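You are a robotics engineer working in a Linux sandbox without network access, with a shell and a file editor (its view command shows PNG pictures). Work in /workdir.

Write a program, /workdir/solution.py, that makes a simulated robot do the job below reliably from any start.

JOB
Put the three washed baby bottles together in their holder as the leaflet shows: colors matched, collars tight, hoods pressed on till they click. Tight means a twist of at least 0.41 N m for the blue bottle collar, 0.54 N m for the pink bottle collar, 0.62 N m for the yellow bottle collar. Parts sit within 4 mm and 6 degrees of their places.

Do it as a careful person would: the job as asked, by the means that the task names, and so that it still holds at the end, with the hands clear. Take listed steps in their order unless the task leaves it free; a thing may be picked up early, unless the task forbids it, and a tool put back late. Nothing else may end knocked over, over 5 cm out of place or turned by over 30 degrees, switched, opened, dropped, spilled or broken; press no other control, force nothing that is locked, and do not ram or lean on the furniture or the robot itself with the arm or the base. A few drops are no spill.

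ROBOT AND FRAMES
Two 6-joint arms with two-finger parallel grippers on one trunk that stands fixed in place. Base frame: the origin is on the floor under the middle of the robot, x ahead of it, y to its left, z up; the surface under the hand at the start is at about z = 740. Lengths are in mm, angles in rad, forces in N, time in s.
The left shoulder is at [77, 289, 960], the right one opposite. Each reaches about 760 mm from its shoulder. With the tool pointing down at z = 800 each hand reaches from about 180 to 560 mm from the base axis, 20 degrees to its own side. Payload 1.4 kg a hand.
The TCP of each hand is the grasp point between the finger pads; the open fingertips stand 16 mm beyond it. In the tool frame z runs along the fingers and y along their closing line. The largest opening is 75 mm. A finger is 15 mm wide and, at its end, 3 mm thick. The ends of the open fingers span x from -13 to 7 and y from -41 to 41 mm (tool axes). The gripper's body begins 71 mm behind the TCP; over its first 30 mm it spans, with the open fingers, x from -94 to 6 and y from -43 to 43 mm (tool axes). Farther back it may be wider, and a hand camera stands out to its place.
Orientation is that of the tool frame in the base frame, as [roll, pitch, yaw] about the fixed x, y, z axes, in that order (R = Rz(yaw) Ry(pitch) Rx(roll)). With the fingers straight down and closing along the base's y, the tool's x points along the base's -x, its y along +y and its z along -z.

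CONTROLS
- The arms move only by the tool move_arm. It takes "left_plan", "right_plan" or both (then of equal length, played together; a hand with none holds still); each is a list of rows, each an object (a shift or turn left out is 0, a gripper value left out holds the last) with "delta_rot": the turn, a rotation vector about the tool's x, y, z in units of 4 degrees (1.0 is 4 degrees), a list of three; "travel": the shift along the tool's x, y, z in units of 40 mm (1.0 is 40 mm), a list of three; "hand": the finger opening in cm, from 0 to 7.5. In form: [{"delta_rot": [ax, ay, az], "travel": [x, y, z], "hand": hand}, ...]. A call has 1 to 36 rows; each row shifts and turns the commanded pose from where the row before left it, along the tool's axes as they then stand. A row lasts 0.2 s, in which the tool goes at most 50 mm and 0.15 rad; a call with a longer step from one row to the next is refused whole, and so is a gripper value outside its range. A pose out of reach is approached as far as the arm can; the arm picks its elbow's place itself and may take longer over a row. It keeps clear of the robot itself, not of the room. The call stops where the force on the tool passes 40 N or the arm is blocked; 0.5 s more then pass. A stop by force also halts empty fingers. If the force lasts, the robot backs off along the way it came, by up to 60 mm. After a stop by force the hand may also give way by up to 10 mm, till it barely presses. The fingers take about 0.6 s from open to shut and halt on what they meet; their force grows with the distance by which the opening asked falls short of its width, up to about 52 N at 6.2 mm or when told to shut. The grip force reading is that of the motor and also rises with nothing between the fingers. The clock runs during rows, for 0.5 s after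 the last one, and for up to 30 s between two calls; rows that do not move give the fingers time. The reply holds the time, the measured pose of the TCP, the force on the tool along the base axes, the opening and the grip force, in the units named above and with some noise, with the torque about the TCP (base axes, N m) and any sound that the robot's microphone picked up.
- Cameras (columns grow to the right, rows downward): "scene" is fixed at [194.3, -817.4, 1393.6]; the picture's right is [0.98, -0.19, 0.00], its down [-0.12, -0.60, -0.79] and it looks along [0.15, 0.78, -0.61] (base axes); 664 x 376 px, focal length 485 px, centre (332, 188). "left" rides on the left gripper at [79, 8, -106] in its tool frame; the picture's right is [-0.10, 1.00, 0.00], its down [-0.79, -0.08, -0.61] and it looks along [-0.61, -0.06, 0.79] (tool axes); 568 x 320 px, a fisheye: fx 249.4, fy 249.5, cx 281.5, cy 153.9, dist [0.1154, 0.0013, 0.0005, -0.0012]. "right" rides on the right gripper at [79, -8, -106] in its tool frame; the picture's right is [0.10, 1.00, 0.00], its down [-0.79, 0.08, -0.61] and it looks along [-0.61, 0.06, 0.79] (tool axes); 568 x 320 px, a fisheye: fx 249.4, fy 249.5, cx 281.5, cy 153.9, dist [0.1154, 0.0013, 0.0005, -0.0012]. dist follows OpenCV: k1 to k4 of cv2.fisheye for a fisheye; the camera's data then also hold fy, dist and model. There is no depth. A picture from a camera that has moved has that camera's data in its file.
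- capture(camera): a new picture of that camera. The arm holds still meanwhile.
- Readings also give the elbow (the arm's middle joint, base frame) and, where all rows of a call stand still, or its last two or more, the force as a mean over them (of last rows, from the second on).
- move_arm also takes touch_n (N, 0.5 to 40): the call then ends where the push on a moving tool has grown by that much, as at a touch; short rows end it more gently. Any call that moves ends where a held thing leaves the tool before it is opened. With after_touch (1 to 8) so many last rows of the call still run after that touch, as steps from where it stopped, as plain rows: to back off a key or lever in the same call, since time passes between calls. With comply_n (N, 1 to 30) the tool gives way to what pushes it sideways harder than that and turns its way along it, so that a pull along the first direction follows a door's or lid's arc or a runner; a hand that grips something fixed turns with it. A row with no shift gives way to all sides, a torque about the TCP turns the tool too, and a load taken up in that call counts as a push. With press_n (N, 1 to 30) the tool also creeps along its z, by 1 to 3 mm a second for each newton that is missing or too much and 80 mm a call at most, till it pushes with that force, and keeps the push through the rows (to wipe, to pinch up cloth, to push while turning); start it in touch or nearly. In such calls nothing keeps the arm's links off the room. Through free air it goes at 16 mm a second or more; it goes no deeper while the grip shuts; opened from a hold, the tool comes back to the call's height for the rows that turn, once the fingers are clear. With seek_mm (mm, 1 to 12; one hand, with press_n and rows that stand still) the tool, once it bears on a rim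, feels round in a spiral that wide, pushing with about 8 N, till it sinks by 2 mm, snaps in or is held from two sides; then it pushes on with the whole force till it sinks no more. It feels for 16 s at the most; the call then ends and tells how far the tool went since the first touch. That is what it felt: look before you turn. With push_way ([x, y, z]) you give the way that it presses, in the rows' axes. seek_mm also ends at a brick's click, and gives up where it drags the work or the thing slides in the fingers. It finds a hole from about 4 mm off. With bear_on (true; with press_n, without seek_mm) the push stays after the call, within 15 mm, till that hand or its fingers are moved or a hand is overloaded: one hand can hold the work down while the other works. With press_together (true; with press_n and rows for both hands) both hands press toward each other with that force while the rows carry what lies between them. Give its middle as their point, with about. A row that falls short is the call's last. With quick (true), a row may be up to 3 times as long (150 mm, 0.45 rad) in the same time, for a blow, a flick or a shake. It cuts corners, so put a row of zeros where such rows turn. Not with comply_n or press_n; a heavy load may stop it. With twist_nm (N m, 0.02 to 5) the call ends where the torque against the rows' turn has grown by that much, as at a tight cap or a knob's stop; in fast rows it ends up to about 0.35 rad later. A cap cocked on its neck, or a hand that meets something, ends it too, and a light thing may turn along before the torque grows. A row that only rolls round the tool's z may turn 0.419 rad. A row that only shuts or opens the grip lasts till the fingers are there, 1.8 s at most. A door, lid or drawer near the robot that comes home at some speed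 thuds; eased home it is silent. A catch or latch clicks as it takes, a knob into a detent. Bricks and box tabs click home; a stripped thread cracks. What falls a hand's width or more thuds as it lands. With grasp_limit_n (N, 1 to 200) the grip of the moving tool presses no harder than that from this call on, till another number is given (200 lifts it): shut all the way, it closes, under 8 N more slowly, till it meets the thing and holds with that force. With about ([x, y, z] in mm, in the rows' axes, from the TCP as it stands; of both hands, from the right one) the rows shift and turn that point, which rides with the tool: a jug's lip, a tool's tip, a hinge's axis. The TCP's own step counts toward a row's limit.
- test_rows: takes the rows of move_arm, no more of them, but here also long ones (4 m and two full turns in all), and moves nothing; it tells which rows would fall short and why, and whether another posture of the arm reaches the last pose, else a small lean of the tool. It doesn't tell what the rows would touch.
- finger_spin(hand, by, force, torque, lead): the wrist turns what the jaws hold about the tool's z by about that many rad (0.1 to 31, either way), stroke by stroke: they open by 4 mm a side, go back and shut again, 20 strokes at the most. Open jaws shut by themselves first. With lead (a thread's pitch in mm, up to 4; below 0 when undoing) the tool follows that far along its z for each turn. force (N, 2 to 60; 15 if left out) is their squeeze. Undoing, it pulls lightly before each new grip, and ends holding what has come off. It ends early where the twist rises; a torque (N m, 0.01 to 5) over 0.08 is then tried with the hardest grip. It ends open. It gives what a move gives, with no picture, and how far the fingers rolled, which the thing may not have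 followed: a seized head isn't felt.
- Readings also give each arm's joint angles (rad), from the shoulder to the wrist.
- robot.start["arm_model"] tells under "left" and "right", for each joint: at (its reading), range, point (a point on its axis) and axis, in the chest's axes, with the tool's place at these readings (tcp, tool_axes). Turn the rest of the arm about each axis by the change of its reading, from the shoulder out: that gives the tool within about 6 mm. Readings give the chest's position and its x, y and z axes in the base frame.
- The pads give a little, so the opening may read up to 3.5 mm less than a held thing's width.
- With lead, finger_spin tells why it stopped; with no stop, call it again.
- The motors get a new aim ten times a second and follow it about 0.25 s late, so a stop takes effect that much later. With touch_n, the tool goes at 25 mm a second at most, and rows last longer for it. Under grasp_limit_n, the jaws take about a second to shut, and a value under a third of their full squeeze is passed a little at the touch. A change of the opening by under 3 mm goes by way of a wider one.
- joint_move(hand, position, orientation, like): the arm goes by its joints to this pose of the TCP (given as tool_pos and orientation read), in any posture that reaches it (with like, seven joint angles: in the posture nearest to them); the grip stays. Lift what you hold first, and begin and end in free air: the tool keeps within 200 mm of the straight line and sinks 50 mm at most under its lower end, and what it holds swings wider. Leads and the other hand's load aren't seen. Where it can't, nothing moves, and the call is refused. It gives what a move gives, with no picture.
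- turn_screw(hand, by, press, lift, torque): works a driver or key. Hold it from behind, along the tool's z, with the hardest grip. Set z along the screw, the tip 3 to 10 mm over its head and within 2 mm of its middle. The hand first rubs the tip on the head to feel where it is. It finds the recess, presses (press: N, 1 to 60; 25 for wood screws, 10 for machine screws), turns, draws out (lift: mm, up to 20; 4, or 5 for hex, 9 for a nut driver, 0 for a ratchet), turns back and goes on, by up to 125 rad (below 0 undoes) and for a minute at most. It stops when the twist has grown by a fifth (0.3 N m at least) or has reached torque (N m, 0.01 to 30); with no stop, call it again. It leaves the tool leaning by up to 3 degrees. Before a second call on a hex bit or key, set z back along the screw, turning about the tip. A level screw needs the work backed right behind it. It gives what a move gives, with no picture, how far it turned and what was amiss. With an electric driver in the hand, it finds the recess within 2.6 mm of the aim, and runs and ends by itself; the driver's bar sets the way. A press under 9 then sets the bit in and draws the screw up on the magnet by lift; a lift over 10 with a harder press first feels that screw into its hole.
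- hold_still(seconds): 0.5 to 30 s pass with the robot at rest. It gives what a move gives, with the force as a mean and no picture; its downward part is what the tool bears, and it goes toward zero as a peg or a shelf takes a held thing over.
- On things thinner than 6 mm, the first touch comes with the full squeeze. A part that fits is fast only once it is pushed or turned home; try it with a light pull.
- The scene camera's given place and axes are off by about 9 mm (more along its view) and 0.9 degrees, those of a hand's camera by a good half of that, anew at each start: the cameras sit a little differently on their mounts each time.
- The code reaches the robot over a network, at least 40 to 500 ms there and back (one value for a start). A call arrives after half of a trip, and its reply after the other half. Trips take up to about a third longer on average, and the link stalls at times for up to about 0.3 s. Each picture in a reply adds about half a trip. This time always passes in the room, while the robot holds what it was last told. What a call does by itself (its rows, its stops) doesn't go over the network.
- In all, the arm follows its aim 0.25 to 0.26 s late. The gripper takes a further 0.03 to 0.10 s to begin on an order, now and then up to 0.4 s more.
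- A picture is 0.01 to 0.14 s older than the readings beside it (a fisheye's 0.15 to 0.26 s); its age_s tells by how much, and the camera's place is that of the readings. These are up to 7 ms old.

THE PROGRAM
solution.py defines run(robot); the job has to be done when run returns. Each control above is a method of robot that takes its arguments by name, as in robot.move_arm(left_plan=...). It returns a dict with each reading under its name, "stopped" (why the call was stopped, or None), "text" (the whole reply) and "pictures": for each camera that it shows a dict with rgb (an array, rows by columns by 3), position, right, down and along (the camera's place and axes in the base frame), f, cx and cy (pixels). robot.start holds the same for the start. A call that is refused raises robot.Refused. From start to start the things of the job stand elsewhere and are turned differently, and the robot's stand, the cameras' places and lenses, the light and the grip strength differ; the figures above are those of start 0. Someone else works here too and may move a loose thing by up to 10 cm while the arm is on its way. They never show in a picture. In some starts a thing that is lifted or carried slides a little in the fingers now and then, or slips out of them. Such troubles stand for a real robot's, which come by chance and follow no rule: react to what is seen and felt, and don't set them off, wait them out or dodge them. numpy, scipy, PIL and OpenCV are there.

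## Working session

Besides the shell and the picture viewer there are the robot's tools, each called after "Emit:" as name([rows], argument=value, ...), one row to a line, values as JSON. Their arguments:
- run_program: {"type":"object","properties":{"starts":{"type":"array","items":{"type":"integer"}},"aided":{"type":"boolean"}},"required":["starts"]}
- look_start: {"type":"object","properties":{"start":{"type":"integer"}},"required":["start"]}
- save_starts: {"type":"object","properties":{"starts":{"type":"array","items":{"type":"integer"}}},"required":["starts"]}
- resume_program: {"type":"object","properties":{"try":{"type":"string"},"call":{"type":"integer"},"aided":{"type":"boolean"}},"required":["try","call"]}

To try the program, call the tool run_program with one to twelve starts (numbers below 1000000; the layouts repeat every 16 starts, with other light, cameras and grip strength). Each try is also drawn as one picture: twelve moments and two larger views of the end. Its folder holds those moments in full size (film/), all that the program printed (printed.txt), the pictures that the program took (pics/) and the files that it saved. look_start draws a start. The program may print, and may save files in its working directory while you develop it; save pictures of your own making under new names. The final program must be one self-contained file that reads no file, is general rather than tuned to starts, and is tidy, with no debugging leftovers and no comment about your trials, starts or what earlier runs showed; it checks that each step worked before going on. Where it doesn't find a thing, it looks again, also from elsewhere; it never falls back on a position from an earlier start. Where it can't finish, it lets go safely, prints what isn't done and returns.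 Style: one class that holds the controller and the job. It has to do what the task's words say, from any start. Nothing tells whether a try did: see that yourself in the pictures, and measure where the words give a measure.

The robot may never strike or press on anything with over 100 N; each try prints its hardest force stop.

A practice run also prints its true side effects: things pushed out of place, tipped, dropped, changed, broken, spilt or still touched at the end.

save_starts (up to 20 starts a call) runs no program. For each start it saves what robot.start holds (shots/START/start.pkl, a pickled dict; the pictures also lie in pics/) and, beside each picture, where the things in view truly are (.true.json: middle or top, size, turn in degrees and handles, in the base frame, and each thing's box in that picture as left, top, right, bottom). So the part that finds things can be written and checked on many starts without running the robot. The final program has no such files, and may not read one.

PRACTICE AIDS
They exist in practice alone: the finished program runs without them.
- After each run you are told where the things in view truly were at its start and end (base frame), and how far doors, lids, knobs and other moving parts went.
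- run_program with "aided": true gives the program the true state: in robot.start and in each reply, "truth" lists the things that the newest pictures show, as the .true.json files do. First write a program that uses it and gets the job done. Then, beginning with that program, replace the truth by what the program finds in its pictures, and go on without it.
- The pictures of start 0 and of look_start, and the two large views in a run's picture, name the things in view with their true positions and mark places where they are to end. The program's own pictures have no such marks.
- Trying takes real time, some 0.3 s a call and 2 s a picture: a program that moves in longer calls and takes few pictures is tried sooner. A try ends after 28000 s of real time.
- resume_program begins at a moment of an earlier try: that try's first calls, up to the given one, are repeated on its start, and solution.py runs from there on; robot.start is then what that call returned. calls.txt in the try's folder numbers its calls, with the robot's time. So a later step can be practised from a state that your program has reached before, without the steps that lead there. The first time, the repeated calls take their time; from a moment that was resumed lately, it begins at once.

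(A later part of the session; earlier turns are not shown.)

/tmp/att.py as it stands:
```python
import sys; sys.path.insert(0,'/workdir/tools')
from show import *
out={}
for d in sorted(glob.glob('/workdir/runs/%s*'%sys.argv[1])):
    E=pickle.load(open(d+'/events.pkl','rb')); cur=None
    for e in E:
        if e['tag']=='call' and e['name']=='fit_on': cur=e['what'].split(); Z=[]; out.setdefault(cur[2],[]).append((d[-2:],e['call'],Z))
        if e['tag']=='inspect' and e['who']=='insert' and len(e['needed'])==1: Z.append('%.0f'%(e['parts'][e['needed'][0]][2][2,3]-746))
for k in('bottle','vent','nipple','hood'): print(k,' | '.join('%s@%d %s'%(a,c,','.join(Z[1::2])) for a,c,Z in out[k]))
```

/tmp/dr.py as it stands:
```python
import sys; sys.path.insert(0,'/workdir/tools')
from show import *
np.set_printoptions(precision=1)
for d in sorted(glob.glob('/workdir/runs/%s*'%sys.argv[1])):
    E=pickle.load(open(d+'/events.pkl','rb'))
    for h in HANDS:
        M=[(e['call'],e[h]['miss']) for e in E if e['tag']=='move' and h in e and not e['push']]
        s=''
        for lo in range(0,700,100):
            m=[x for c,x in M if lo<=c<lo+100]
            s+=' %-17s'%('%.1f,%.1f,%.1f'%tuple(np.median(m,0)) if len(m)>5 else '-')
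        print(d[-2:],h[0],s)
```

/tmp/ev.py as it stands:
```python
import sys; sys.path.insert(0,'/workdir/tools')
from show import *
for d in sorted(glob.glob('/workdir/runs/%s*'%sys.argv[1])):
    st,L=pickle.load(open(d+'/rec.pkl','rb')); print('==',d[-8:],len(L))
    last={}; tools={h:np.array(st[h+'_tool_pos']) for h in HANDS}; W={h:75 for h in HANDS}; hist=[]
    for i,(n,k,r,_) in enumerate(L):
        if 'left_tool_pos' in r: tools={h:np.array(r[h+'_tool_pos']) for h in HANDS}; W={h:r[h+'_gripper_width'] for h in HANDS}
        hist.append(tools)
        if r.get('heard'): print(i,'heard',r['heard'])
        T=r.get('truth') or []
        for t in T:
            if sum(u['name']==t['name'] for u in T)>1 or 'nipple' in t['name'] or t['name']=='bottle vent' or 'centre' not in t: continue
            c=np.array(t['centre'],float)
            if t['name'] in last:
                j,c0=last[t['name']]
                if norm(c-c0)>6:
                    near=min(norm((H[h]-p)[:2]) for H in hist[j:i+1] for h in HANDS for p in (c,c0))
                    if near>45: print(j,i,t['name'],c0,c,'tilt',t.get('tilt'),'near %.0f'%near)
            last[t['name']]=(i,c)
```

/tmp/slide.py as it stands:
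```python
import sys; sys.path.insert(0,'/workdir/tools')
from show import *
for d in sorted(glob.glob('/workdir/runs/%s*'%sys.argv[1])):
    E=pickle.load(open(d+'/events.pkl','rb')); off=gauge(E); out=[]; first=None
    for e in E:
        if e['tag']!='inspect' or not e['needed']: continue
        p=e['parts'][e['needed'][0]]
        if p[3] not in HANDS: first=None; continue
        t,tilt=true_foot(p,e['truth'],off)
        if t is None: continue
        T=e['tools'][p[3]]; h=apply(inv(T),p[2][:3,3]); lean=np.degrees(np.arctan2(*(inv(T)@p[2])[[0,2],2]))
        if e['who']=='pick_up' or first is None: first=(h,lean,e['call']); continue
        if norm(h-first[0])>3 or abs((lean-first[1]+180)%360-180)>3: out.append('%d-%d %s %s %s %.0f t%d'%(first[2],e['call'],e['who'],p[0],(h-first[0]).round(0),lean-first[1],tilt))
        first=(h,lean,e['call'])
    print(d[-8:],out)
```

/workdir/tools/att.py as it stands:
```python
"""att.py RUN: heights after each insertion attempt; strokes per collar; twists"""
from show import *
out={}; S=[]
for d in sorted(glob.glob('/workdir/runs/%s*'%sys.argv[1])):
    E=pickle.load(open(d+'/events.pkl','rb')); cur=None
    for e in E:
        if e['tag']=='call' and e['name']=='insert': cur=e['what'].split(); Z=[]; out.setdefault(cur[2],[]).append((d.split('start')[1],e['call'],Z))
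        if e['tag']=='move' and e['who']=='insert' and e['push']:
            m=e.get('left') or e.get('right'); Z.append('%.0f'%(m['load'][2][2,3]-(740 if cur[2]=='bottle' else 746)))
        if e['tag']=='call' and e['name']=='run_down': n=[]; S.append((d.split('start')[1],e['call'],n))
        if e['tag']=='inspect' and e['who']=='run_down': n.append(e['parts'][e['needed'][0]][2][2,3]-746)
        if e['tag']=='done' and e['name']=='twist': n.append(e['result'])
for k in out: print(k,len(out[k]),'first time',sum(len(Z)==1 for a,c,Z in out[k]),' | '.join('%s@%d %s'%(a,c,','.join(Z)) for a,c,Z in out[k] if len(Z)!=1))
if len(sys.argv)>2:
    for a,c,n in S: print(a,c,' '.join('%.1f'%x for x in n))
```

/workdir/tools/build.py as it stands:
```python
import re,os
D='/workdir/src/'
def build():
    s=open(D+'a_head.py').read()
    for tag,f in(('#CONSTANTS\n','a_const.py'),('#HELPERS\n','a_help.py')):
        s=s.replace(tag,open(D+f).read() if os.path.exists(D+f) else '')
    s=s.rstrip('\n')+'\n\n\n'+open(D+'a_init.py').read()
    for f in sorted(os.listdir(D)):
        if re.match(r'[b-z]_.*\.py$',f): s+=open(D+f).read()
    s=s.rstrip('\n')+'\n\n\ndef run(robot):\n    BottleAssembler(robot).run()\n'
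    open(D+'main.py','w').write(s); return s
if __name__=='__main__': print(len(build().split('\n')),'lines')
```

Emit:
run_program(starts=[42,43,44,45,46,47,48,49,50,51,52,53], aided=true)

```text
start 42: the program ran to its end; ended at 1505 s after 588 calls; force stops 0; side effects: none; picture: runs/031_start42/film.png
truly, at the start (base frame, mm): bottle holder middle [536.0, -20.0, 758.0], turned -86.0 degrees; blue baby bottle middle [523.0, 243.0, 792.0], turned -80.0 degrees; bottle vent middle [498.0, -235.0, 789.0], turned -76.0 degrees; bottle nipple middle [406.0, 105.0, 758.0], turned 111.0 degrees; pink baby bottle middle [609.0, 211.0, 792.0], turned -45.0 degrees; bottle vent middle [554.0, -221.0, 789.0], turned -76.0 degrees; bottle nipple middle [627.0, -42.0, 758.0], turned 145.0 degrees; yellow baby bottle middle [398.0, 198.0, 792.0], turned 99.0 degrees; bottle vent middle [611.0, -207.0, 789.0], turned -76.0 degrees; bottle nipple middle [446.0, 39.0, 758.0], turned 152.0 degrees; blue bottle collar middle [347.0, -49.0, 750.0], turned -89.0 degrees; blue bottle hood middle [377.0, -205.0, 764.0], turned -67.0 degrees; pink bottle collar middle [331.0, 112.0, 750.0], turned -65.0 degrees; pink bottle hood middle [414.0, -91.0, 764.0], turned 90.0 degrees; yellow bottle collar middle [350.0, 21.0, 750.0], turned -75.0 degrees; yellow bottle hood middle [286.0, -131.0, 764.0], turned 20.0 degrees
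truly, at the end (base frame, mm): bottle holder middle [537.0, -20.0, 758.0], turned -86.0 degrees; blue baby bottle middle [531.0, 68.0, 798.0], turned -157.0 degrees; pink baby bottle middle [537.0, -19.0, 798.0], turned -86.0 degrees; yellow baby bottle middle [543.0, -108.0, 798.0], turned 90.0 degrees; blue bottle collar middle [531.0, 68.0, 850.0], turned 48.0 degrees; blue bottle hood middle [531.0, 68.0, 878.0], turned -35.0 degrees; pink bottle collar middle [537.0, -19.0, 850.0], turned 59.0 degrees; pink bottle hood middle [537.0, -19.0, 878.0], turned 103.0 degrees; yellow bottle collar middle [543.0, -108.0, 850.0], turned 75.0 degrees; yellow bottle hood middle [543.0, -108.0, 878.0], turned -20.0 degrees; gear top plate middle [328.0, -449.0, 748.0], turned -92.0 degrees; spare window crank middle [422.0, -432.0, 755.0], turned -86.0 degrees; crank cap middle [425.0, -517.0, 746.0], turned -90.0 degrees; pivot bushing middle [490.0, -439.0, 749.0], turned -90.0 degrees; thumb nut middle [425.0, -574.0, 747.0], turned -90.0 degrees; pivot bushing middle [490.0, -383.0, 749.0], turned -90.0 degrees
154 Trying again: the amber nipple is not where it was.
588 All three bottles are put together.
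calls 588 real 3306 cpu 147

start 43: the program ran to its end; ended at 1240 s after 583 calls; force stops 0; side effects: none; picture: runs/031_start43/film.png
truly, at the start (base frame, mm): bottle holder middle [588.0, 72.0, 758.0], turned -100.0 degrees; blue baby bottle middle [468.0, 224.0, 792.0], turned -83.0 degrees; bottle vent middle [517.0, -144.0, 789.0], turned -100.0 degrees; bottle nipple middle [462.0, 104.0, 758.0], turned -45.0 degrees; pink baby bottle middle [610.0, 274.0, 792.0], turned 135.0 degrees; bottle vent middle [574.0, -155.0, 789.0], turned -100.0 degrees; bottle nipple middle [397.0, -86.0, 758.0], turned -13.0 degrees; yellow baby bottle middle [378.0, 317.0, 792.0], turned -128.0 degrees; bottle vent middle [631.0, -165.0, 789.0], turned -100.0 degrees; bottle nipple middle [307.0, 155.0, 758.0], turned 35.0 degrees; blue bottle collar middle [304.0, -18.0, 750.0], turned -70.0 degrees; blue bottle hood middle [436.0, -227.0, 764.0], turned -83.0 degrees; pink bottle collar middle [359.0, 225.0, 750.0], turned -92.0 degrees; pink bottle hood middle [439.0, 21.0, 764.0], turned 151.0 degrees; yellow bottle collar middle [365.0, 88.0, 750.0], turned -93.0 degrees; yellow bottle hood middle [316.0, -178.0, 764.0], turned 148.0 degrees
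truly, at the end (base frame, mm): bottle holder middle [587.0, 72.0, 758.0], turned -100.0 degrees; blue baby bottle middle [601.0, 159.0, 798.0], turned -86.0 degrees; pink baby bottle middle [586.0, 72.0, 798.0], turned -140.0 degrees; yellow baby bottle middle [571.0, -15.0, 798.0], turned -98.0 degrees; blue bottle collar middle [601.0, 159.0, 850.0], turned 136.0 degrees; blue bottle hood middle [601.0, 159.0, 878.0], turned -75.0 degrees; pink bottle collar middle [586.0, 72.0, 850.0], turned 129.0 degrees; pink bottle hood middle [586.0, 72.0, 878.0], turned 163.0 degrees; yellow bottle collar middle [571.0, -15.0, 850.0], turned 117.0 degrees; yellow bottle hood middle [571.0, -15.0, 878.0], turned -136.0 degrees; gear top plate middle [328.0, -349.0, 748.0], turned -92.0 degrees; tap dome middle [410.0, 455.0, 762.0], turned -90.0 degrees; gear cover middle [328.0, -549.0, 752.0], turned -90.0 degrees; crank cap middle [425.0, -417.0, 746.0], turned -90.0 degrees; cartridge nut middle [385.0, 535.0, 752.0], turned -90.0 degrees; thumb nut middle [425.0, -474.0, 747.0], turned -90.0 degrees
583 All three bottles are put together.
calls 583 real 3043 cpu 140

start 44: the program ran to its end; ended at 1269 s after 528 calls; force stops 0; side effects: none; picture: runs/031_start44/film.png
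truly, at the start (base frame, mm): bottle holder middle [530.0, -72.0, 758.0], turned -89.0 degrees; blue baby bottle middle [430.0, 149.0, 792.0], turned -177.0 degrees; bottle vent middle [497.0, -285.0, 789.0], turned -100.0 degrees; bottle nipple middle [256.0, -30.0, 758.0], turned 150.0 degrees; pink baby bottle middle [593.0, 186.0, 792.0], turned 47.0 degrees; bottle vent middle [554.0, -295.0, 789.0], turned -100.0 degrees; bottle nipple middle [623.0, 56.0, 758.0], turned 5.0 degrees; yellow baby bottle middle [340.0, 218.0, 792.0], turned -163.0 degrees; bottle vent middle [611.0, -306.0, 789.0], turned -100.0 degrees; bottle nipple middle [300.0, -220.0, 758.0], turned -31.0 degrees; blue bottle collar middle [391.0, -92.0, 750.0], turned -115.0 degrees; blue bottle hood middle [409.0, -274.0, 764.0], turned -175.0 degrees; pink bottle collar middle [434.0, 59.0, 750.0], turned -60.0 degrees; pink bottle hood middle [409.0, -181.0, 764.0], turned -122.0 degrees; yellow bottle collar middle [306.0, 50.0, 750.0], turned -105.0 degrees; yellow bottle hood middle [513.0, 132.0, 764.0], turned -92.0 degrees
truly, at the end (base frame, mm): bottle holder middle [532.0, -72.0, 758.0], turned -90.0 degrees; blue baby bottle middle [530.0, 16.0, 798.0], turned -180.0 degrees; pink baby bottle middle [531.0, -71.0, 798.0], turned -103.0 degrees; bottle nipple middle [531.0, -159.0, 872.0], turned -43.0 degrees; yellow baby bottle middle [532.0, -160.0, 798.0], turned 73.0 degrees; bottle nipple middle [530.0, 16.0, 872.0], turned 23.0 degrees; blue bottle collar middle [530.0, 16.0, 850.0], turned 96.0 degrees; blue bottle hood middle [530.0, 16.0, 878.0], turned 167.0 degrees; pink bottle collar middle [531.0, -71.0, 850.0], turned -47.0 degrees; pink bottle hood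 middle [531.0, -71.0, 878.0], turned -98.0 degrees; yellow bottle collar middle [532.0, -160.0, 850.0], turned -54.0 degrees; yellow bottle hood middle [532.0, -160.0, 878.0], turned -111.0 degrees; gear top plate middle [328.0, -449.0, 748.0], turned -92.0 degrees; cartridge nut middle [385.0, 435.0, 752.0], turned -90.0 degrees; tap dome middle [410.0, 355.0, 762.0], turned -90.0 degrees; spare window crank middle [422.0, -432.0, 755.0], turned -86.0 degrees
528 All three bottles are put together.
calls 528 real 2897 cpu 135

start 45: the program ran to its end; ended at 1139 s after 537 calls; force stops 0; side effects: none; picture: runs/031_start45/film.png
truly, at the start (base frame, mm): bottle holder middle [514.0, 50.0, 758.0], turned -89.0 degrees; blue baby bottle middle [457.0, 243.0, 792.0], turned 124.0 degrees; bottle vent middle [434.0, -213.0, 789.0], turned -85.0 degrees; bottle nipple middle [420.0, 157.0, 758.0], turned -89.0 degrees; pink baby bottle middle [549.0, 235.0, 792.0], turned -113.0 degrees; bottle vent middle [492.0, -208.0, 789.0], turned -85.0 degrees; bottle nipple middle [249.0, 173.0, 758.0], turned 68.0 degrees; yellow baby bottle middle [260.0, 290.0, 792.0], turned -110.0 degrees; bottle vent middle [550.0, -203.0, 789.0], turned -85.0 degrees; bottle nipple middle [634.0, 324.0, 758.0], turned -153.0 degrees; blue bottle collar middle [282.0, 46.0, 750.0], turned -84.0 degrees; blue bottle hood middle [346.0, -199.0, 764.0], turned -43.0 degrees; pink bottle collar middle [375.0, 292.0, 750.0], turned -80.0 degrees; pink bottle hood middle [393.0, -48.0, 764.0], turned 131.0 degrees; yellow bottle collar middle [316.0, 126.0, 750.0], turned -83.0 degrees; yellow bottle hood middle [414.0, 55.0, 764.0], turned 14.0 degrees
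truly, at the end (base frame, mm): bottle holder middle [513.0, 50.0, 758.0], turned -90.0 degrees; blue baby bottle middle [513.0, 138.0, 798.0], turned 55.0 degrees; pink baby bottle middle [513.0, 50.0, 798.0], turned 113.0 degrees; yellow baby bottle middle [514.0, -38.0, 798.0], turned -65.0 degrees; blue bottle collar middle [513.0, 138.0, 850.0], turned 82.0 degrees; blue bottle hood middle [513.0, 138.0, 878.0], turned -67.0 degrees; pink bottle collar middle [513.0, 50.0, 850.0], turned -68.0 degrees; pink bottle hood middle [513.0, 50.0, 878.0], turned 149.0 degrees; yellow bottle collar middle [514.0, -38.0, 850.0], turned 83.0 degrees; yellow bottle hood middle [514.0, -38.0, 878.0], turned 44.0 degrees; tap dome middle [360.0, 455.0, 762.0], turned -90.0 degrees; gear top plate middle [278.0, -349.0, 748.0], turned -92.0 degrees; crank cap middle [375.0, -417.0, 746.0], turned -90.0 degrees; thumb nut middle [375.0, -474.0, 747.0], turned -90.0 degrees; gear cover middle [278.0, -549.0, 752.0], turned -90.0 degrees; cartridge nut middle [335.0, 535.0, 752.0], turned -90.0 degrees
123 Trying again: the green vent is not where it was.
269 Trying again: the blue collar is not where it was.
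537 All three bottles are put together.
calls 537 real 2703 cpu 139

start 46: the program ran to its end; ended at 1271 s after 623 calls; force stops 0; side effects: none; picture: runs/031_start46/film.png
truly, at the start (base frame, mm): bottle holder middle [550.0, 14.0, 758.0], turned -90.0 degrees; blue baby bottle middle [437.0, 157.0, 792.0], turned 72.0 degrees; bottle vent middle [466.0, -190.0, 789.0], turned -116.0 degrees; bottle nipple middle [392.0, -159.0, 758.0], turned 2.0 degrees; pink baby bottle middle [565.0, 211.0, 792.0], turned -80.0 degrees; bottle vent middle [518.0, -216.0, 789.0], turned -116.0 degrees; bottle nipple middle [313.0, 252.0, 758.0], turned -172.0 degrees; yellow baby bottle middle [414.0, 257.0, 792.0], turned -25.0 degrees; bottle vent middle [569.0, -242.0, 789.0], turned -116.0 degrees; bottle nipple middle [634.0, 108.0, 758.0], turned -15.0 degrees; blue bottle collar middle [331.0, -6.0, 750.0], turned -77.0 degrees; blue bottle hood middle [331.0, -233.0, 764.0], turned -60.0 degrees; pink bottle collar middle [351.0, 165.0, 750.0], turned -67.0 degrees; pink bottle hood middle [450.0, -5.0, 764.0], turned 9.0 degrees; yellow bottle collar middle [347.0, 82.0, 750.0], turned -100.0 degrees; yellow bottle hood middle [307.0, -133.0, 764.0], turned 16.0 degrees
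truly, at the end (base frame, mm): bottle holder middle [549.0, 14.0, 758.0], turned -90.0 degrees; blue baby bottle middle [550.0, 102.0, 798.0], turned 120.0 degrees; pink baby bottle middle [549.0, 14.0, 798.0], turned -63.0 degrees; yellow baby bottle middle [548.0, -74.0, 798.0], turned -42.0 degrees; blue bottle collar middle [550.0, 102.0, 850.0], turned 158.0 degrees; blue bottle hood middle [550.0, 102.0, 878.0], turned -27.0 degrees; pink bottle collar middle [549.0, 14.0, 850.0], turned 77.0 degrees; pink bottle hood middle [549.0, 14.0, 878.0], turned 1.0 degrees; yellow bottle collar middle [548.0, -74.0, 850.0], turned 54.0 degrees; yellow bottle hood middle [548.0, -74.0, 878.0], turned -18.0 degrees; gear top plate middle [328.0, -399.0, 748.0], turned -92.0 degrees; tap dome middle [410.0, 405.0, 762.0], turned -90.0 degrees; cartridge nut middle [385.0, 485.0, 752.0], turned -90.0 degrees; spare window crank middle [422.0, -382.0, 755.0], turned -86.0 degrees; crank cap middle [425.0, -467.0, 746.0], turned -90.0 degrees; gear cover middle [328.0, -599.0, 752.0], turned -90.0 degrees
623 All three bottles are put together.
calls 623 real 3114 cpu 144

start 47: the program ran to its end; ended at 1663 s after 684 calls; force stops 0; side effects: none; picture: runs/031_start47/film.png
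truly, at the start (base frame, mm): bottle holder middle [625.0, 20.0, 758.0], turned -80.0 degrees; blue baby bottle middle [470.0, 79.0, 792.0], turned 175.0 degrees; bottle vent middle [481.0, -169.0, 789.0], turned -93.0 degrees; bottle nipple middle [428.0, 276.0, 758.0], turned 30.0 degrees; pink baby bottle middle [596.0, 221.0, 792.0], turned 13.0 degrees; bottle vent middle [539.0, -172.0, 789.0], turned -93.0 degrees; bottle nipple middle [493.0, 270.0, 758.0], turned 100.0 degrees; yellow baby bottle middle [514.0, 201.0, 792.0], turned -155.0 degrees; bottle vent middle [597.0, -174.0, 789.0], turned -93.0 degrees; bottle nipple middle [454.0, -6.0, 758.0], turned 16.0 degrees; blue bottle collar middle [358.0, -17.0, 750.0], turned -104.0 degrees; blue bottle hood middle [399.0, -205.0, 764.0], turned 170.0 degrees; pink bottle collar middle [429.0, 190.0, 750.0], turned -103.0 degrees; pink bottle hood middle [481.0, -81.0, 764.0], turned -102.0 degrees; yellow bottle collar middle [356.0, 106.0, 750.0], turned -86.0 degrees; yellow bottle hood middle [351.0, -116.0, 764.0], turned -148.0 degrees
truly, at the end (base frame, mm): bottle holder middle [624.0, 19.0, 758.0], turned -81.0 degrees; blue baby bottle middle [610.0, 106.0, 798.0], turned -156.0 degrees; pink baby bottle middle [624.0, 18.0, 798.0], turned 71.0 degrees; yellow baby bottle middle [636.0, -68.0, 798.0], turned 149.0 degrees; blue bottle collar middle [610.0, 106.0, 850.0], turned 113.0 degrees; blue bottle hood middle [610.0, 106.0, 878.0], turned 175.0 degrees; pink bottle collar middle [624.0, 18.0, 850.0], turned 75.0 degrees; pink bottle hood middle [624.0, 18.0, 878.0], turned -52.0 degrees; yellow bottle collar middle [636.0, -68.0, 850.0], turned 57.0 degrees; yellow bottle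 hood middle [636.0, -68.0, 878.0], turned -158.0 degrees; gear top plate middle [378.0, -399.0, 748.0], turned -92.0 degrees; tap dome middle [460.0, 405.0, 762.0], turned -90.0 degrees; cartridge nut middle [435.0, 485.0, 752.0], turned -90.0 degrees; spare window crank middle [472.0, -382.0, 755.0], turned -86.0 degrees; gear cover middle [378.0, -599.0, 752.0], turned -90.0 degrees; crank cap middle [475.0, -467.0, 746.0], turned -90.0 degrees
684 All three bottles are put together.
calls 684 real 3763 cpu 144

start 48: the program ran to its end; ended at 1089 s after 503 calls; force stops 0; side effects: none; picture: runs/031_start48/film.png
truly, at the start (base frame, mm): bottle holder middle [501.0, -95.0, 758.0], turned -89.0 degrees; blue baby bottle middle [439.0, 88.0, 792.0], turned -38.0 degrees; bottle vent middle [370.0, -307.0, 789.0], turned -80.0 degrees; bottle nipple middle [220.0, 149.0, 758.0], turned 20.0 degrees; pink baby bottle middle [583.0, 171.0, 792.0], turned -73.0 degrees; bottle vent middle [427.0, -298.0, 789.0], turned -80.0 degrees; bottle nipple middle [597.0, -29.0, 758.0], turned 174.0 degrees; yellow baby bottle middle [342.0, -176.0, 792.0], turned 7.0 degrees; bottle vent middle [484.0, -288.0, 789.0], turned -80.0 degrees; bottle nipple middle [363.0, -389.0, 758.0], turned 122.0 degrees; blue bottle collar middle [268.0, -185.0, 750.0], turned -93.0 degrees; blue bottle hood middle [257.0, -358.0, 764.0], turned -27.0 degrees; pink bottle collar middle [308.0, 111.0, 750.0], turned -109.0 degrees; pink bottle hood middle [414.0, -114.0, 764.0], turned 4.0 degrees; yellow bottle collar middle [317.0, -15.0, 750.0], turned -86.0 degrees; yellow bottle hood middle [398.0, -20.0, 764.0], turned -25.0 degrees
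truly, at the end (base frame, mm): bottle holder middle [501.0, -94.0, 758.0], turned -89.0 degrees; blue baby bottle middle [498.0, -6.0, 798.0], turned -116.0 degrees; pink baby bottle middle [501.0, -95.0, 798.0], turned 77.0 degrees; bottle nipple middle [500.0, -95.0, 872.0], turned -34.0 degrees; yellow baby bottle middle [502.0, -182.0, 798.0], turned -74.0 degrees; bottle nipple middle [499.0, -5.0, 872.0], turned 168.0 degrees; blue bottle collar middle [498.0, -6.0, 850.0], turned 44.0 degrees; blue bottle hood middle [498.0, -6.0, 878.0], turned 88.0 degrees; pink bottle collar middle [501.0, -95.0, 850.0], turned -144.0 degrees; pink bottle hood middle [501.0, -95.0, 878.0], turned 58.0 degrees; yellow bottle collar middle [502.0, -182.0, 850.0], turned 63.0 degrees; yellow bottle hood middle [502.0, -182.0, 878.0], turned -18.0 degrees; cartridge nut middle [335.0, 385.0, 752.0], turned -90.0 degrees; gear top plate middle [278.0, -499.0, 748.0], turned -92.0 degrees; spare window crank middle [372.0, -482.0, 755.0], turned -86.0 degrees; tap dome middle [360.0, 305.0, 762.0], turned -90.0 degrees
503 All three bottles are put together.
calls 503 real 2505 cpu 138

start 49: the program ran to its end; ended at 1364 s after 562 calls; force stops 0; side effects: none; picture: runs/031_start49/film.png
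truly, at the start (base frame, mm): bottle holder middle [515.0, 48.0, 758.0], turned -92.0 degrees; blue baby bottle middle [545.0, 322.0, 792.0], turned -168.0 degrees; bottle vent middle [502.0, -133.0, 789.0], turned -97.0 degrees; bottle nipple middle [607.0, 107.0, 758.0], turned 134.0 degrees; pink baby bottle middle [630.0, 205.0, 792.0], turned 176.0 degrees; bottle vent middle [560.0, -140.0, 789.0], turned -97.0 degrees; bottle nipple middle [409.0, 174.0, 758.0], turned -126.0 degrees; yellow baby bottle middle [418.0, 267.0, 792.0], turned 153.0 degrees; bottle vent middle [617.0, -146.0, 789.0], turned -97.0 degrees; bottle nipple middle [360.0, -122.0, 758.0], turned 13.0 degrees; blue bottle collar middle [343.0, 43.0, 750.0], turned -89.0 degrees; blue bottle hood middle [419.0, 80.0, 764.0], turned 26.0 degrees; pink bottle collar middle [324.0, 201.0, 750.0], turned -111.0 degrees; pink bottle hood middle [384.0, -49.0, 764.0], turned 67.0 degrees; yellow bottle collar middle [321.0, 114.0, 750.0], turned -83.0 degrees; yellow bottle hood middle [352.0, -209.0, 764.0], turned -159.0 degrees
truly, at the end (base frame, mm): bottle holder middle [517.0, 47.0, 758.0], turned -91.0 degrees; blue baby bottle middle [518.0, 135.0, 798.0], turned -142.0 degrees; pink baby bottle middle [517.0, 47.0, 798.0], turned 62.0 degrees; yellow baby bottle middle [515.0, -41.0, 798.0], turned 122.0 degrees; blue bottle collar middle [518.0, 135.0, 850.0], turned 126.0 degrees; blue bottle hood middle [518.0, 135.0, 878.0], turned 14.0 degrees; pink bottle collar middle [517.0, 47.0, 850.0], turned -33.0 degrees; pink bottle hood middle [517.0, 47.0, 878.0], turned 85.0 degrees; yellow bottle collar middle [515.0, -41.0, 850.0], turned 64.0 degrees; yellow bottle hood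 middle [515.0, -41.0, 878.0], turned -130.0 degrees; tap dome middle [410.0, 455.0, 762.0], turned -90.0 degrees; gear top plate middle [328.0, -349.0, 748.0], turned -92.0 degrees; gear cover middle [328.0, -549.0, 752.0], turned -90.0 degrees; crank cap middle [425.0, -417.0, 746.0], turned -90.0 degrees; cartridge nut middle [385.0, 535.0, 752.0], turned -90.0 degrees; thumb nut middle [425.0, -474.0, 747.0], turned -90.0 degrees
562 All three bottles are put together.
calls 562 real 3184 cpu 139

start 50: the program ran to its end; ended at 1420 s after 603 calls; force stops 0; side effects: none; picture: runs/031_start50/film.png
truly, at the start (base frame, mm): bottle holder middle [627.0, -174.0, 758.0], turned -90.0 degrees; blue baby bottle middle [468.0, -162.0, 792.0], turned 46.0 degrees; bottle vent middle [572.0, -414.0, 789.0], turned -84.0 degrees; bottle nipple middle [649.0, 17.0, 758.0], turned 169.0 degrees; pink baby bottle middle [618.0, 102.0, 792.0], turned -35.0 degrees; bottle vent middle [629.0, -408.0, 789.0], turned -84.0 degrees; bottle nipple middle [420.0, 114.0, 758.0], turned -152.0 degrees; yellow baby bottle middle [462.0, 41.0, 792.0], turned 103.0 degrees; bottle vent middle [687.0, -402.0, 789.0], turned -84.0 degrees; bottle nipple middle [398.0, -424.0, 758.0], turned 144.0 degrees; blue bottle collar middle [381.0, -161.0, 750.0], turned -83.0 degrees; blue bottle hood middle [473.0, -374.0, 764.0], turned -117.0 degrees; pink bottle collar middle [469.0, -42.0, 750.0], turned -81.0 degrees; pink bottle hood middle [467.0, -282.0, 764.0], turned 168.0 degrees; yellow bottle collar middle [375.0, -77.0, 750.0], turned -113.0 degrees; yellow bottle hood middle [395.0, -260.0, 764.0], turned 93.0 degrees
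truly, at the end (base frame, mm): bottle holder middle [628.0, -175.0, 758.0], turned -90.0 degrees; blue baby bottle middle [627.0, -87.0, 798.0], turned 90.0 degrees; bottle nipple middle [627.0, -174.0, 872.0], turned -170.0 degrees; pink baby bottle middle [627.0, -174.0, 798.0], turned -56.0 degrees; bottle nipple middle [628.0, -263.0, 872.0], turned 162.0 degrees; yellow baby bottle middle [628.0, -263.0, 798.0], turned 68.0 degrees; blue bottle collar middle [627.0, -87.0, 850.0], turned 119.0 degrees; blue bottle hood middle [627.0, -87.0, 878.0], turned -127.0 degrees; pink bottle collar middle [627.0, -174.0, 850.0], turned 75.0 degrees; pink bottle hood middle [627.0, -174.0, 878.0], turned -166.0 degrees; yellow bottle collar middle [628.0, -263.0, 850.0], turned 27.0 degrees; yellow bottle hood middle [628.0, -263.0, 878.0], turned 114.0 degrees; gear top plate middle [378.0, -549.0, 748.0], turned -92.0 degrees; spare window crank middle [472.0, -532.0, 755.0], turned -86.0 degrees; pivot bushing middle [540.0, -483.0, 749.0], turned -90.0 degrees; spare tap lever middle [568.0, 335.0, 752.0], turned -90.0 degrees
603 All three bottles are put together.
calls 603 real 3610 cpu 145

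start 51: the program ran to its end; ended at 1052 s after 494 calls; force stops 0; side effects: none; picture: runs/031_start51/film.png
truly, at the start (base frame, mm): bottle holder middle [468.0, -93.0, 758.0], turned -92.0 degrees; blue baby bottle middle [401.0, 215.0, 792.0], turned -62.0 degrees; bottle vent middle [419.0, -342.0, 789.0], turned -68.0 degrees; bottle nipple middle [243.0, 82.0, 758.0], turned 42.0 degrees; pink baby bottle middle [552.0, 96.0, 792.0], turned -116.0 degrees; bottle vent middle [472.0, -320.0, 789.0], turned -68.0 degrees; bottle nipple middle [589.0, -65.0, 758.0], turned 43.0 degrees; yellow baby bottle middle [458.0, 118.0, 792.0], turned 59.0 degrees; bottle vent middle [526.0, -298.0, 789.0], turned -68.0 degrees; bottle nipple middle [269.0, 14.0, 758.0], turned 159.0 degrees; blue bottle collar middle [383.0, -24.0, 750.0], turned -94.0 degrees; blue bottle hood middle [305.0, -332.0, 764.0], turned 2.0 degrees; pink bottle collar middle [335.0, 117.0, 750.0], turned -122.0 degrees; pink bottle hood middle [366.0, -161.0, 764.0], turned -108.0 degrees; yellow bottle collar middle [289.0, -53.0, 750.0], turned -104.0 degrees; yellow bottle hood middle [276.0, -205.0, 764.0], turned 0.0 degrees
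truly, at the end (base frame, mm): bottle holder middle [467.0, -91.0, 758.0], turned -91.0 degrees; blue baby bottle middle [468.0, -4.0, 798.0], turned -155.0 degrees; bottle nipple middle [466.0, -91.0, 872.0], turned 42.0 degrees; pink baby bottle middle [467.0, -92.0, 798.0], turned 154.0 degrees; bottle nipple middle [465.0, -179.0, 872.0], turned -94.0 degrees; yellow baby bottle middle [465.0, -180.0, 798.0], turned -51.0 degrees; bottle nipple middle [467.0, -4.0, 872.0], turned 120.0 degrees; blue bottle collar middle [468.0, -4.0, 850.0], turned -22.0 degrees; blue bottle hood middle [468.0, -4.0, 878.0], turned 29.0 degrees; pink bottle collar middle [467.0, -92.0, 850.0], turned 10.0 degrees; pink bottle hood middle [467.0, -92.0, 878.0], turned -81.0 degrees; yellow bottle collar middle [465.0, -180.0, 850.0], turned -63.0 degrees; yellow bottle hood middle [465.0, -180.0, 878.0], turned -26.0 degrees; cartridge nut middle [335.0, 385.0, 752.0], turned -90.0 degrees; tap dome middle [360.0, 305.0, 762.0], turned -90.0 degrees; gear top plate middle [278.0, -499.0, 748.0], turned -92.0 degrees
494 All three bottles are put together.
calls 494 real 2543 cpu 131

start 52: the program ran to its end; ended at 1093 s after 486 calls; force stops 0; side effects: none; picture: runs/031_start52/film.png
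truly, at the start (base frame, mm): bottle holder middle [462.0, 209.0, 758.0], turned -98.0 degrees; blue baby bottle middle [570.0, 129.0, 792.0], turned -171.0 degrees; bottle vent middle [398.0, -108.0, 789.0], turned -87.0 degrees; bottle nipple middle [252.0, 233.0, 758.0], turned -119.0 degrees; pink baby bottle middle [641.0, 351.0, 792.0], turned -179.0 degrees; bottle vent middle [456.0, -105.0, 789.0], turned -87.0 degrees; bottle nipple middle [297.0, 337.0, 758.0], turned 75.0 degrees; yellow baby bottle middle [358.0, 251.0, 792.0], turned -87.0 degrees; bottle vent middle [514.0, -101.0, 789.0], turned -87.0 degrees; bottle nipple middle [243.0, 92.0, 758.0], turned -13.0 degrees; blue bottle collar middle [315.0, 43.0, 750.0], turned -95.0 degrees; blue bottle hood middle [282.0, -54.0, 764.0], turned 65.0 degrees; pink bottle collar middle [355.0, 160.0, 750.0], turned -88.0 degrees; pink bottle hood middle [425.0, 22.0, 764.0], turned -52.0 degrees; yellow bottle collar middle [269.0, 163.0, 750.0], turned -78.0 degrees; yellow bottle hood middle [572.0, 16.0, 764.0], turned -32.0 degrees
truly, at the end (base frame, mm): bottle holder middle [464.0, 209.0, 758.0], turned -98.0 degrees; blue baby bottle middle [475.0, 296.0, 798.0], turned 107.0 degrees; pink baby bottle middle [463.0, 208.0, 798.0], turned 5.0 degrees; yellow baby bottle middle [452.0, 122.0, 798.0], turned -141.0 degrees; blue bottle collar middle [475.0, 296.0, 850.0], turned 31.0 degrees; blue bottle hood middle [475.0, 296.0, 878.0], turned 92.0 degrees; pink bottle collar middle [463.0, 208.0, 850.0], turned -19.0 degrees; pink bottle hood middle [463.0, 208.0, 878.0], turned -75.0 degrees; yellow bottle collar middle [452.0, 122.0, 850.0], turned 112.0 degrees; yellow bottle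 hood middle [452.0, 122.0, 878.0], turned -40.0 degrees; tap dome middle [360.0, 455.0, 762.0], turned -90.0 degrees; gear top plate middle [278.0, -349.0, 748.0], turned -92.0 degrees; crank cap middle [375.0, -417.0, 746.0], turned -90.0 degrees; thumb nut middle [375.0, -474.0, 747.0], turned -90.0 degrees; gear cover middle [278.0, -549.0, 752.0], turned -90.0 degrees; spare window crank middle [372.0, -332.0, 755.0], turned -86.0 degrees
486 All three bottles are put together.
calls 486 real 2673 cpu 137

start 53: the program ran to its end; ended at 1302 s after 573 calls; force stops 0; side effects: none; picture: runs/031_start53/film.png
truly, at the start (base frame, mm): bottle holder middle [557.0, -4.0, 758.0], turned -85.0 degrees; blue baby bottle middle [399.0, 276.0, 792.0], turned 142.0 degrees; bottle vent middle [470.0, -251.0, 789.0], turned -88.0 degrees; bottle nipple middle [277.0, -12.0, 758.0], turned 4.0 degrees; pink baby bottle middle [633.0, 256.0, 792.0], turned -93.0 degrees; bottle vent middle [528.0, -250.0, 789.0], turned -88.0 degrees; bottle nipple middle [455.0, 62.0, 758.0], turned -2.0 degrees; yellow baby bottle middle [507.0, 260.0, 792.0], turned 18.0 degrees; bottle vent middle [586.0, -248.0, 789.0], turned -88.0 degrees; bottle nipple middle [534.0, 179.0, 758.0], turned -176.0 degrees; blue bottle collar middle [396.0, -26.0, 750.0], turned -90.0 degrees; blue bottle hood middle [372.0, -238.0, 764.0], turned 100.0 degrees; pink bottle collar middle [441.0, 152.0, 750.0], turned -109.0 degrees; pink bottle hood middle [426.0, -101.0, 764.0], turned 40.0 degrees; yellow bottle collar middle [364.0, 186.0, 750.0], turned -71.0 degrees; yellow bottle hood middle [284.0, -137.0, 764.0], turned 94.0 degrees
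truly, at the end (base frame, mm): bottle holder middle [557.0, -5.0, 758.0], turned -85.0 degrees; blue baby bottle middle [550.0, 83.0, 798.0], turned 54.0 degrees; pink baby bottle middle [557.0, -4.0, 798.0], turned -144.0 degrees; yellow baby bottle middle [564.0, -93.0, 798.0], turned -8.0 degrees; blue bottle collar middle [550.0, 83.0, 850.0], turned 26.0 degrees; blue bottle hood middle [550.0, 83.0, 878.0], turned 128.0 degrees; pink bottle collar middle [557.0, -4.0, 850.0], turned 80.0 degrees; pink bottle hood middle [557.0, -4.0, 878.0], turned 48.0 degrees; yellow bottle collar middle [564.0, -93.0, 850.0], turned 91.0 degrees; yellow bottle hood middle [564.0, -93.0, 878.0], turned 55.0 degrees; gear top plate middle [328.0, -399.0, 748.0], turned -92.0 degrees; tap dome middle [410.0, 405.0, 762.0], turned -90.0 degrees; cartridge nut middle [385.0, 485.0, 752.0], turned -90.0 degrees; spare window crank middle [422.0, -382.0, 755.0], turned -86.0 degrees; crank cap middle [425.0, -467.0, 746.0], turned -90.0 degrees; gear cover middle [328.0, -599.0, 752.0], turned -90.0 degrees
573 All three bottles are put together.
calls 573 real 3035 cpu 133
```

```bash
cd /workdir; export PYTHONWARNINGS=ignore; python tools/att.py 031 v | cut -c1-260 | tail -60; python /tmp/ev.py 031 | cut -c1-220 | tail -40; python /tmp/slide.py 031 | tail -20; python /tmp/dr.py 031 | tail -14
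```

```text
bottle 72 first time 72 
vent 37 first time 37 
nipple 36 first time 36 
collar 36 first time 32 43@407 107,103 | 47@216 106,101 | 49@194 106,102 | 53@390 106,102
hood 36 first time 35 47@638 115,111
42 235 98.8 97.7 96.8 95.8 94.8 93.9 0.3 0.5 0.7 1.0 0.5 0.0
42 316 98.4 97.7 97.2 96.4 95.7 95.0 0.1 0.1 0.1 0.1 0.1 0.1 0.1 0.1 0.1 0.1 0.1 0.1 0.1 0.1 0.1 0.2 -0.1 0.2 0.3 0.4 0.6 0.9 1.1 0.6 0.2
42 428 99.2 98.3 97.4 96.4 95.5 0.1 0.1 0.1 0.1 0.1 0.1 0.1 0.1 0.1 0.1 0.1 0.1 0.1 0.1 0.1 0.1 -0.1 0.1 0.2 0.3 0.4 0.7 0.8 1.1 1.3 0.7 0.4 -0.0
43 221 98.7 97.7 96.7 95.6 94.7 94.0 0.1 0.1 0.1 0.1 0.2 0.3 0.4 0.6 0.8 1.1 0.5 0.1
43 306 99.2 98.3 97.5 96.8 95.7 94.9 0.1 0.1 0.1 0.1 0.1 0.1 0.1 0.1 0.1 0.1 0.1 0.1 0.1 0.1 0.1 0.2 -0.1 0.2 0.4 0.6 0.8 1.0 1.2 0.7 0.2
43 419 99.1 97.8 96.7 95.8 95.0 0.1 0.1 0.1 0.1 0.1 0.1 0.1 0.2 0.2 0.1 0.1 0.1 0.2 0.1 0.2 0.2 -0.2 0.2 0.3 0.5 0.7 0.9 1.1 1.3 0.7 0.4 -0.1
44 211 98.8 97.8 96.9 95.9 95.1 0.1 0.1 0.1 0.1 0.1 0.1 0.1 0.1 0.1 0.1 0.1 0.1 0.1 0.1 0.1 0.2 -0.1 0.2 0.4 0.7 0.8 0.4 -0.1
44 317 99.3 98.4 97.4 96.3 95.4 94.6 0.3 0.5 0.7 0.9 1.1 1.3 0.8 0.4 0.1
44 400 98.9 98.0 97.1 96.4 95.4 94.6 0.2 0.4 0.6 0.8 1.1 1.3 0.7 0.4 -0.0
45 202 98.6 97.9 97.0 96.1 95.2 94.6 0.3 0.6 0.7 0.9 1.2 0.7 0.2
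45 296 98.9 98.0 97.1 96.1 95.1 0.1 0.1 0.1 0.1 0.1 0.1 0.1 0.1 0.1 0.1 0.1 0.1 0.1 0.1 0.1 0.3 -0.1 0.3 0.4 0.6 0.9 0.8 0.9 1.2 1.0 1.2 1.4 0.9 0.5 0.1
45 412 98.9 97.9 97.0 95.9 95.0 94.2 0.3 0.4 0.7 0.8 0.4 -0.0
46 221 99.2 98.0 96.9 95.9 94.8 0.1 0.1 0.1 0.1 0.1 0.1 0.1 0.1 0.1 0.1 0.1 0.1 0.1 0.1 0.1 0.2 -0.1 0.3 0.4 0.6 0.8 1.0 0.5 0.0
46 329 99.1 98.0 97.0 96.0 95.0 0.1 0.1 0.1 0.1 0.1 0.1 0.1 0.1 0.1 0.1 0.2 0.1 0.1 0.1 0.1 0.2 -0.2 0.2 0.3 0.6 0.7 1.0 1.2 1.4 0.9 0.5 0.1
46 443 99.9 99.4 98.9 98.5 97.8 97.3 96.8 96.4 96.0 95.3 0.1 0.1 0.1 0.1 0.1 0.1 0.2 0.1 0.1 0.1 0.1 0.1 0.1 0.1 0.1 0.1 -0.1 0.2 0.2 0.2 0.5 0.6 0.8 1.1 0.6 0.2
47 229 98.7 97.7 96.8 95.6 94.7 0.1 0.1 0.1 0.1 0.1 0.1 0.1 0.1 0.1 0.1 0.1 0.1 0.1 0.0 0.1 0.2 -0.1 0.2 0.4 0.6 0.9 0.3 -0.1
47 336 98.9 98.1 97.3 96.7 96.0 95.3 94.4 0.0 0.1 0.1 0.1 0.1 0.1 0.1 0.1 0.1 0.1 0.1 0.1 0.2 0.3 0.6 0.7 0.3 -0.2 0.4 0.8 1.0 1.3 0.7 0.3 -0.1
47 453 99.4 99.1 98.9 98.7 98.4 98.1 98.0 97.8 97.5 97.2 97.0 96.8 96.5 96.3 96.1 95.8 95.5 95.3 95.0 94.9 0.1 0.1 0.1 0.1 0.1 0.1 0.1 0.1 0.1 0.1 0.1 0.1 0.1 0.2 0.1 0.1 -0.1 0.1 0.2 0.2 0.4 0.6 0.7 1.0 1.3 0.7 0.4 -0.1
48 204 98.7 97.8 97.0 96.1 95.3 94.5 94.3 0.2 0.4 0.6 0.8 1.0 1.3 0.7 0.4 0.0
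48 293 98.9 97.8 97.0 95.9 95.1 94.4 0.3 0.5 0.7 0.9 0.4 -0.0
48 377 98.7 97.9 96.6 96.1 95.3 94.4 0.3 0.4 0.6 0.8 0.8 1.0 1.3 0.7 0.3 -0.1
49 207 98.5 97.8 97.1 96.6 95.9 95.2 94.5 0.3 0.4 0.6 0.8 1.0 1.3 0.8 0.3 -0.0
49 302 99.3 98.2 97.3 96.3 95.3 0.1 0.1 0.1 0.1 0.1 0.1 0.1 0.1 0.1 0.2 0.1 0.1 0.1 0.2 0.2 0.3 -0.1 0.3 0.5 0.6 0.9 1.1 1.2 1.3 0.8 0.5 0.0
49 410 98.8 97.8 96.8 95.8 94.9 0.1 0.1 0.1 0.1 0.1 0.1 0.1 0.1 0.1 0.1 0.1 0.1 0.1 0.1 0.1 0.2 -0.1 0.2 0.4 0.6 0.8 1.0 0.4 0.0
50 199 99.2 98.5 97.4 96.6 95.7 95.0 0.1 0.1 0.1 0.1 0.1 0.1 0.1 0.1 0.1 0.1 0.1 0.1 0.1 0.1 0.1 0.2 -0.2 0.2 0.4 0.6 0.8 1.0 1.2 1.4 0.7 0.4 -0.2
50 314 99.1 98.1 97.3 96.3 95.5 94.7 0.1 0.1 0.1 0.1 0.1 0.1 0.1 0.1 0.1 0.1 0.1 0.1 0.2 0.2 0.2 0.2 -0.1 0.2 0.3 0.5 0.7 1.0 0.7 0.8 1.0 0.9 1.1 0.6 0.2
50 431 98.8 98.4 97.8 97.6 97.0 96.7 96.0 95.6 94.9 94.4 0.1 0.1 0.1 0.2 0.1 0.1 0.1 0.1 0.1 0.1 0.1 0.1 0.2 0.1 0.2 0.2 -0.2 0.2 0.4 0.6 0.8 0.8 0.4 -0.1
51 208 99.5 98.5 97.5 96.5 95.5 94.9 0.2 0.4 0.6 0.8 1.0 1.2 0.7 0.3 -0.1
51 289 98.8 97.8 96.9 96.0 95.0 94.3 0.3 0.5 0.6 0.9 1.1 1.3 0.8 0.4 0.0
51 371 99.1 98.1 97.2 96.2 95.1 94.5 0.3 0.5 0.7 1.0 0.4 -0.0
52 202 98.4 97.5 96.7 95.9 94.9 94.1 0.3 0.5 0.7 0.9 0.4 -0.0
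52 279 98.3 97.6 96.9 95.8 95.0 94.2 0.3 0.5 0.7 0.8 1.1 1.3 0.8 0.3 -0.1
52 360 98.4 97.6 96.7 95.9 94.9 94.0 0.3 0.4 0.6 0.9 1.1 1.3 0.7 0.3 -0.0
53 206 99.3 98.6 97.7 96.6 95.5 94.7 0.4 0.5 0.8 1.0 0.5 0.1
53 286 98.9 97.9 96.9 95.8 94.8 0.1 0.1 0.1 0.1 0.1 0.1 0.1 0.1 0.1 0.1 0.1 0.1 0.1 0.1 0.1 0.2 -0.2 0.1 0.3 0.4 0.6 0.7 0.9 1.1 1.3 0.8 0.4 -0.1
53 402 99.7 99.1 98.3 97.5 96.6 95.8 0.1 0.1 0.1 0.1 0.1 0.1 0.1 0.1 0.1 0.1 0.1 0.1 0.1 0.1 0.2 0.1 -0.0 0.1 0.1 0.1 0.2 0.3 0.5 0.6 0.9 1.1 1.3 0.7 0.4 -0.1
== _start44 528
481 heard snap
499 heard snap
516 heard snap
== _start45 537
487 heard snap
507 heard snap
525 heard snap
== _start46 623
576 heard snap
594 heard snap
612 heard snap
== _start47 684
624 heard snap
648 heard snap
669 heard snap
== _start48 503
456 heard snap
474 heard snap
491 heard snap
== _start49 562
514 heard snap
532 heard snap
550 heard snap
== _start50 603
554 heard snap
573 heard snap
591 heard snap
== _start51 494
446 heard snap
465 heard snap
482 heard snap
== _start52 486
439 heard snap
457 heard snap
474 heard snap
== _start53 573
522 heard snap
541 heard snap
559 heard snap
_start42 []
_start43 []
_start44 []
_start45 []
_start46 []
_start47 []
_start48 []
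_start49 ['368-385 insert bottle [ 3.  0. -2.] 2 t4']
_start50 []
_start51 []
_start52 []
_start53 []
47 l  -0.4,0.2,0.1      0.1,-0.0,0.2      -0.4,0.6,0.1      -0.4,0.1,-1.3     -0.5,0.4,-0.3     0.1,0.0,-0.4      -0.1,0.1,-0.2    
47 r  -0.3,-0.3,-0.4    -0.1,0.2,-0.3     0.1,-1.0,-0.8     0.2,0.3,0.6       0.1,-0.3,0.7      0.1,-0.8,0.4      0.1,0.3,-0.4     
48 l  -0.3,0.4,-0.2     -                 -0.3,-0.1,0.2     -0.3,0.1,0.6      -                 -                 -                
48 r  -0.5,0.1,0.3      -0.1,0.1,0.4      -0.3,0.4,-0.5     -0.5,0.1,0.1      -0.5,0.5,0.2      -                 -                
49 l  -0.5,0.1,-0.1     -0.3,-0.1,0.2     0.5,0.8,1.1       -0.0,0.6,0.8      -0.7,0.0,0.5      0.1,-0.0,0.8      -                
49 r  -0.6,-0.3,0.3     -0.3,-0.4,-0.0    0.3,-0.1,0.2      -0.6,-0.2,0.0     -0.0,-0.7,-0.2    -0.7,0.1,-1.0     -                
50 l  0.4,-0.5,0.7      -                 0.1,0.3,-0.1      0.3,0.4,-0.1      -                 0.0,0.4,-0.1      -                
50 r  -0.7,0.3,-0.4     -0.4,0.2,0.4      0.3,0.9,0.3       -0.3,0.2,0.1      -0.3,0.7,0.8      -0.4,0.0,-0.2     -                
51 l  -0.4,0.1,-0.2     0.0,-0.1,0.4      -                 -0.6,0.1,-0.3     -0.6,1.0,-1.5     -                 -                
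51 r  0.0,-0.2,0.5      -0.4,0.2,0.1      -0.2,-0.3,-0.8    -0.9,0.6,-0.4     -0.1,0.1,-0.1     -                 -                
52 l  -0.2,0.1,-0.6     -0.4,0.1,0.1      -0.1,0.2,-0.4     0.2,0.4,-1.0      -0.6,-0.3,-0.5    -                 -                
52 r  0.3,-0.2,0.3      0.8,0.4,0.6       -                 -0.6,-0.4,0.3     -                 -                 -                
53 l  -0.6,-0.4,0.1     0.1,-0.0,0.6      -0.2,-0.1,-0.5    -0.6,0.3,-0.1     -0.3,-0.6,0.3     -0.2,0.1,-0.3     -                
53 r  -0.3,-0.4,-0.0    -0.4,0.1,0.1      -0.4,-0.1,-0.4    -0.6,-0.2,-0.4    0.5,0.1,-0.5      0.3,0.1,-0.2      -                
```

```bash
cd /workdir; python tools/build.py; cp src/main.py solution.py; tail -5 solution.py; grep -n "truth\|open(" solution.py
```

```text
1787 lines
        print(f"Not done: {due}." if due else "All three bottles are put together.")


def run(robot):
    BottleAssembler(robot).run()
```

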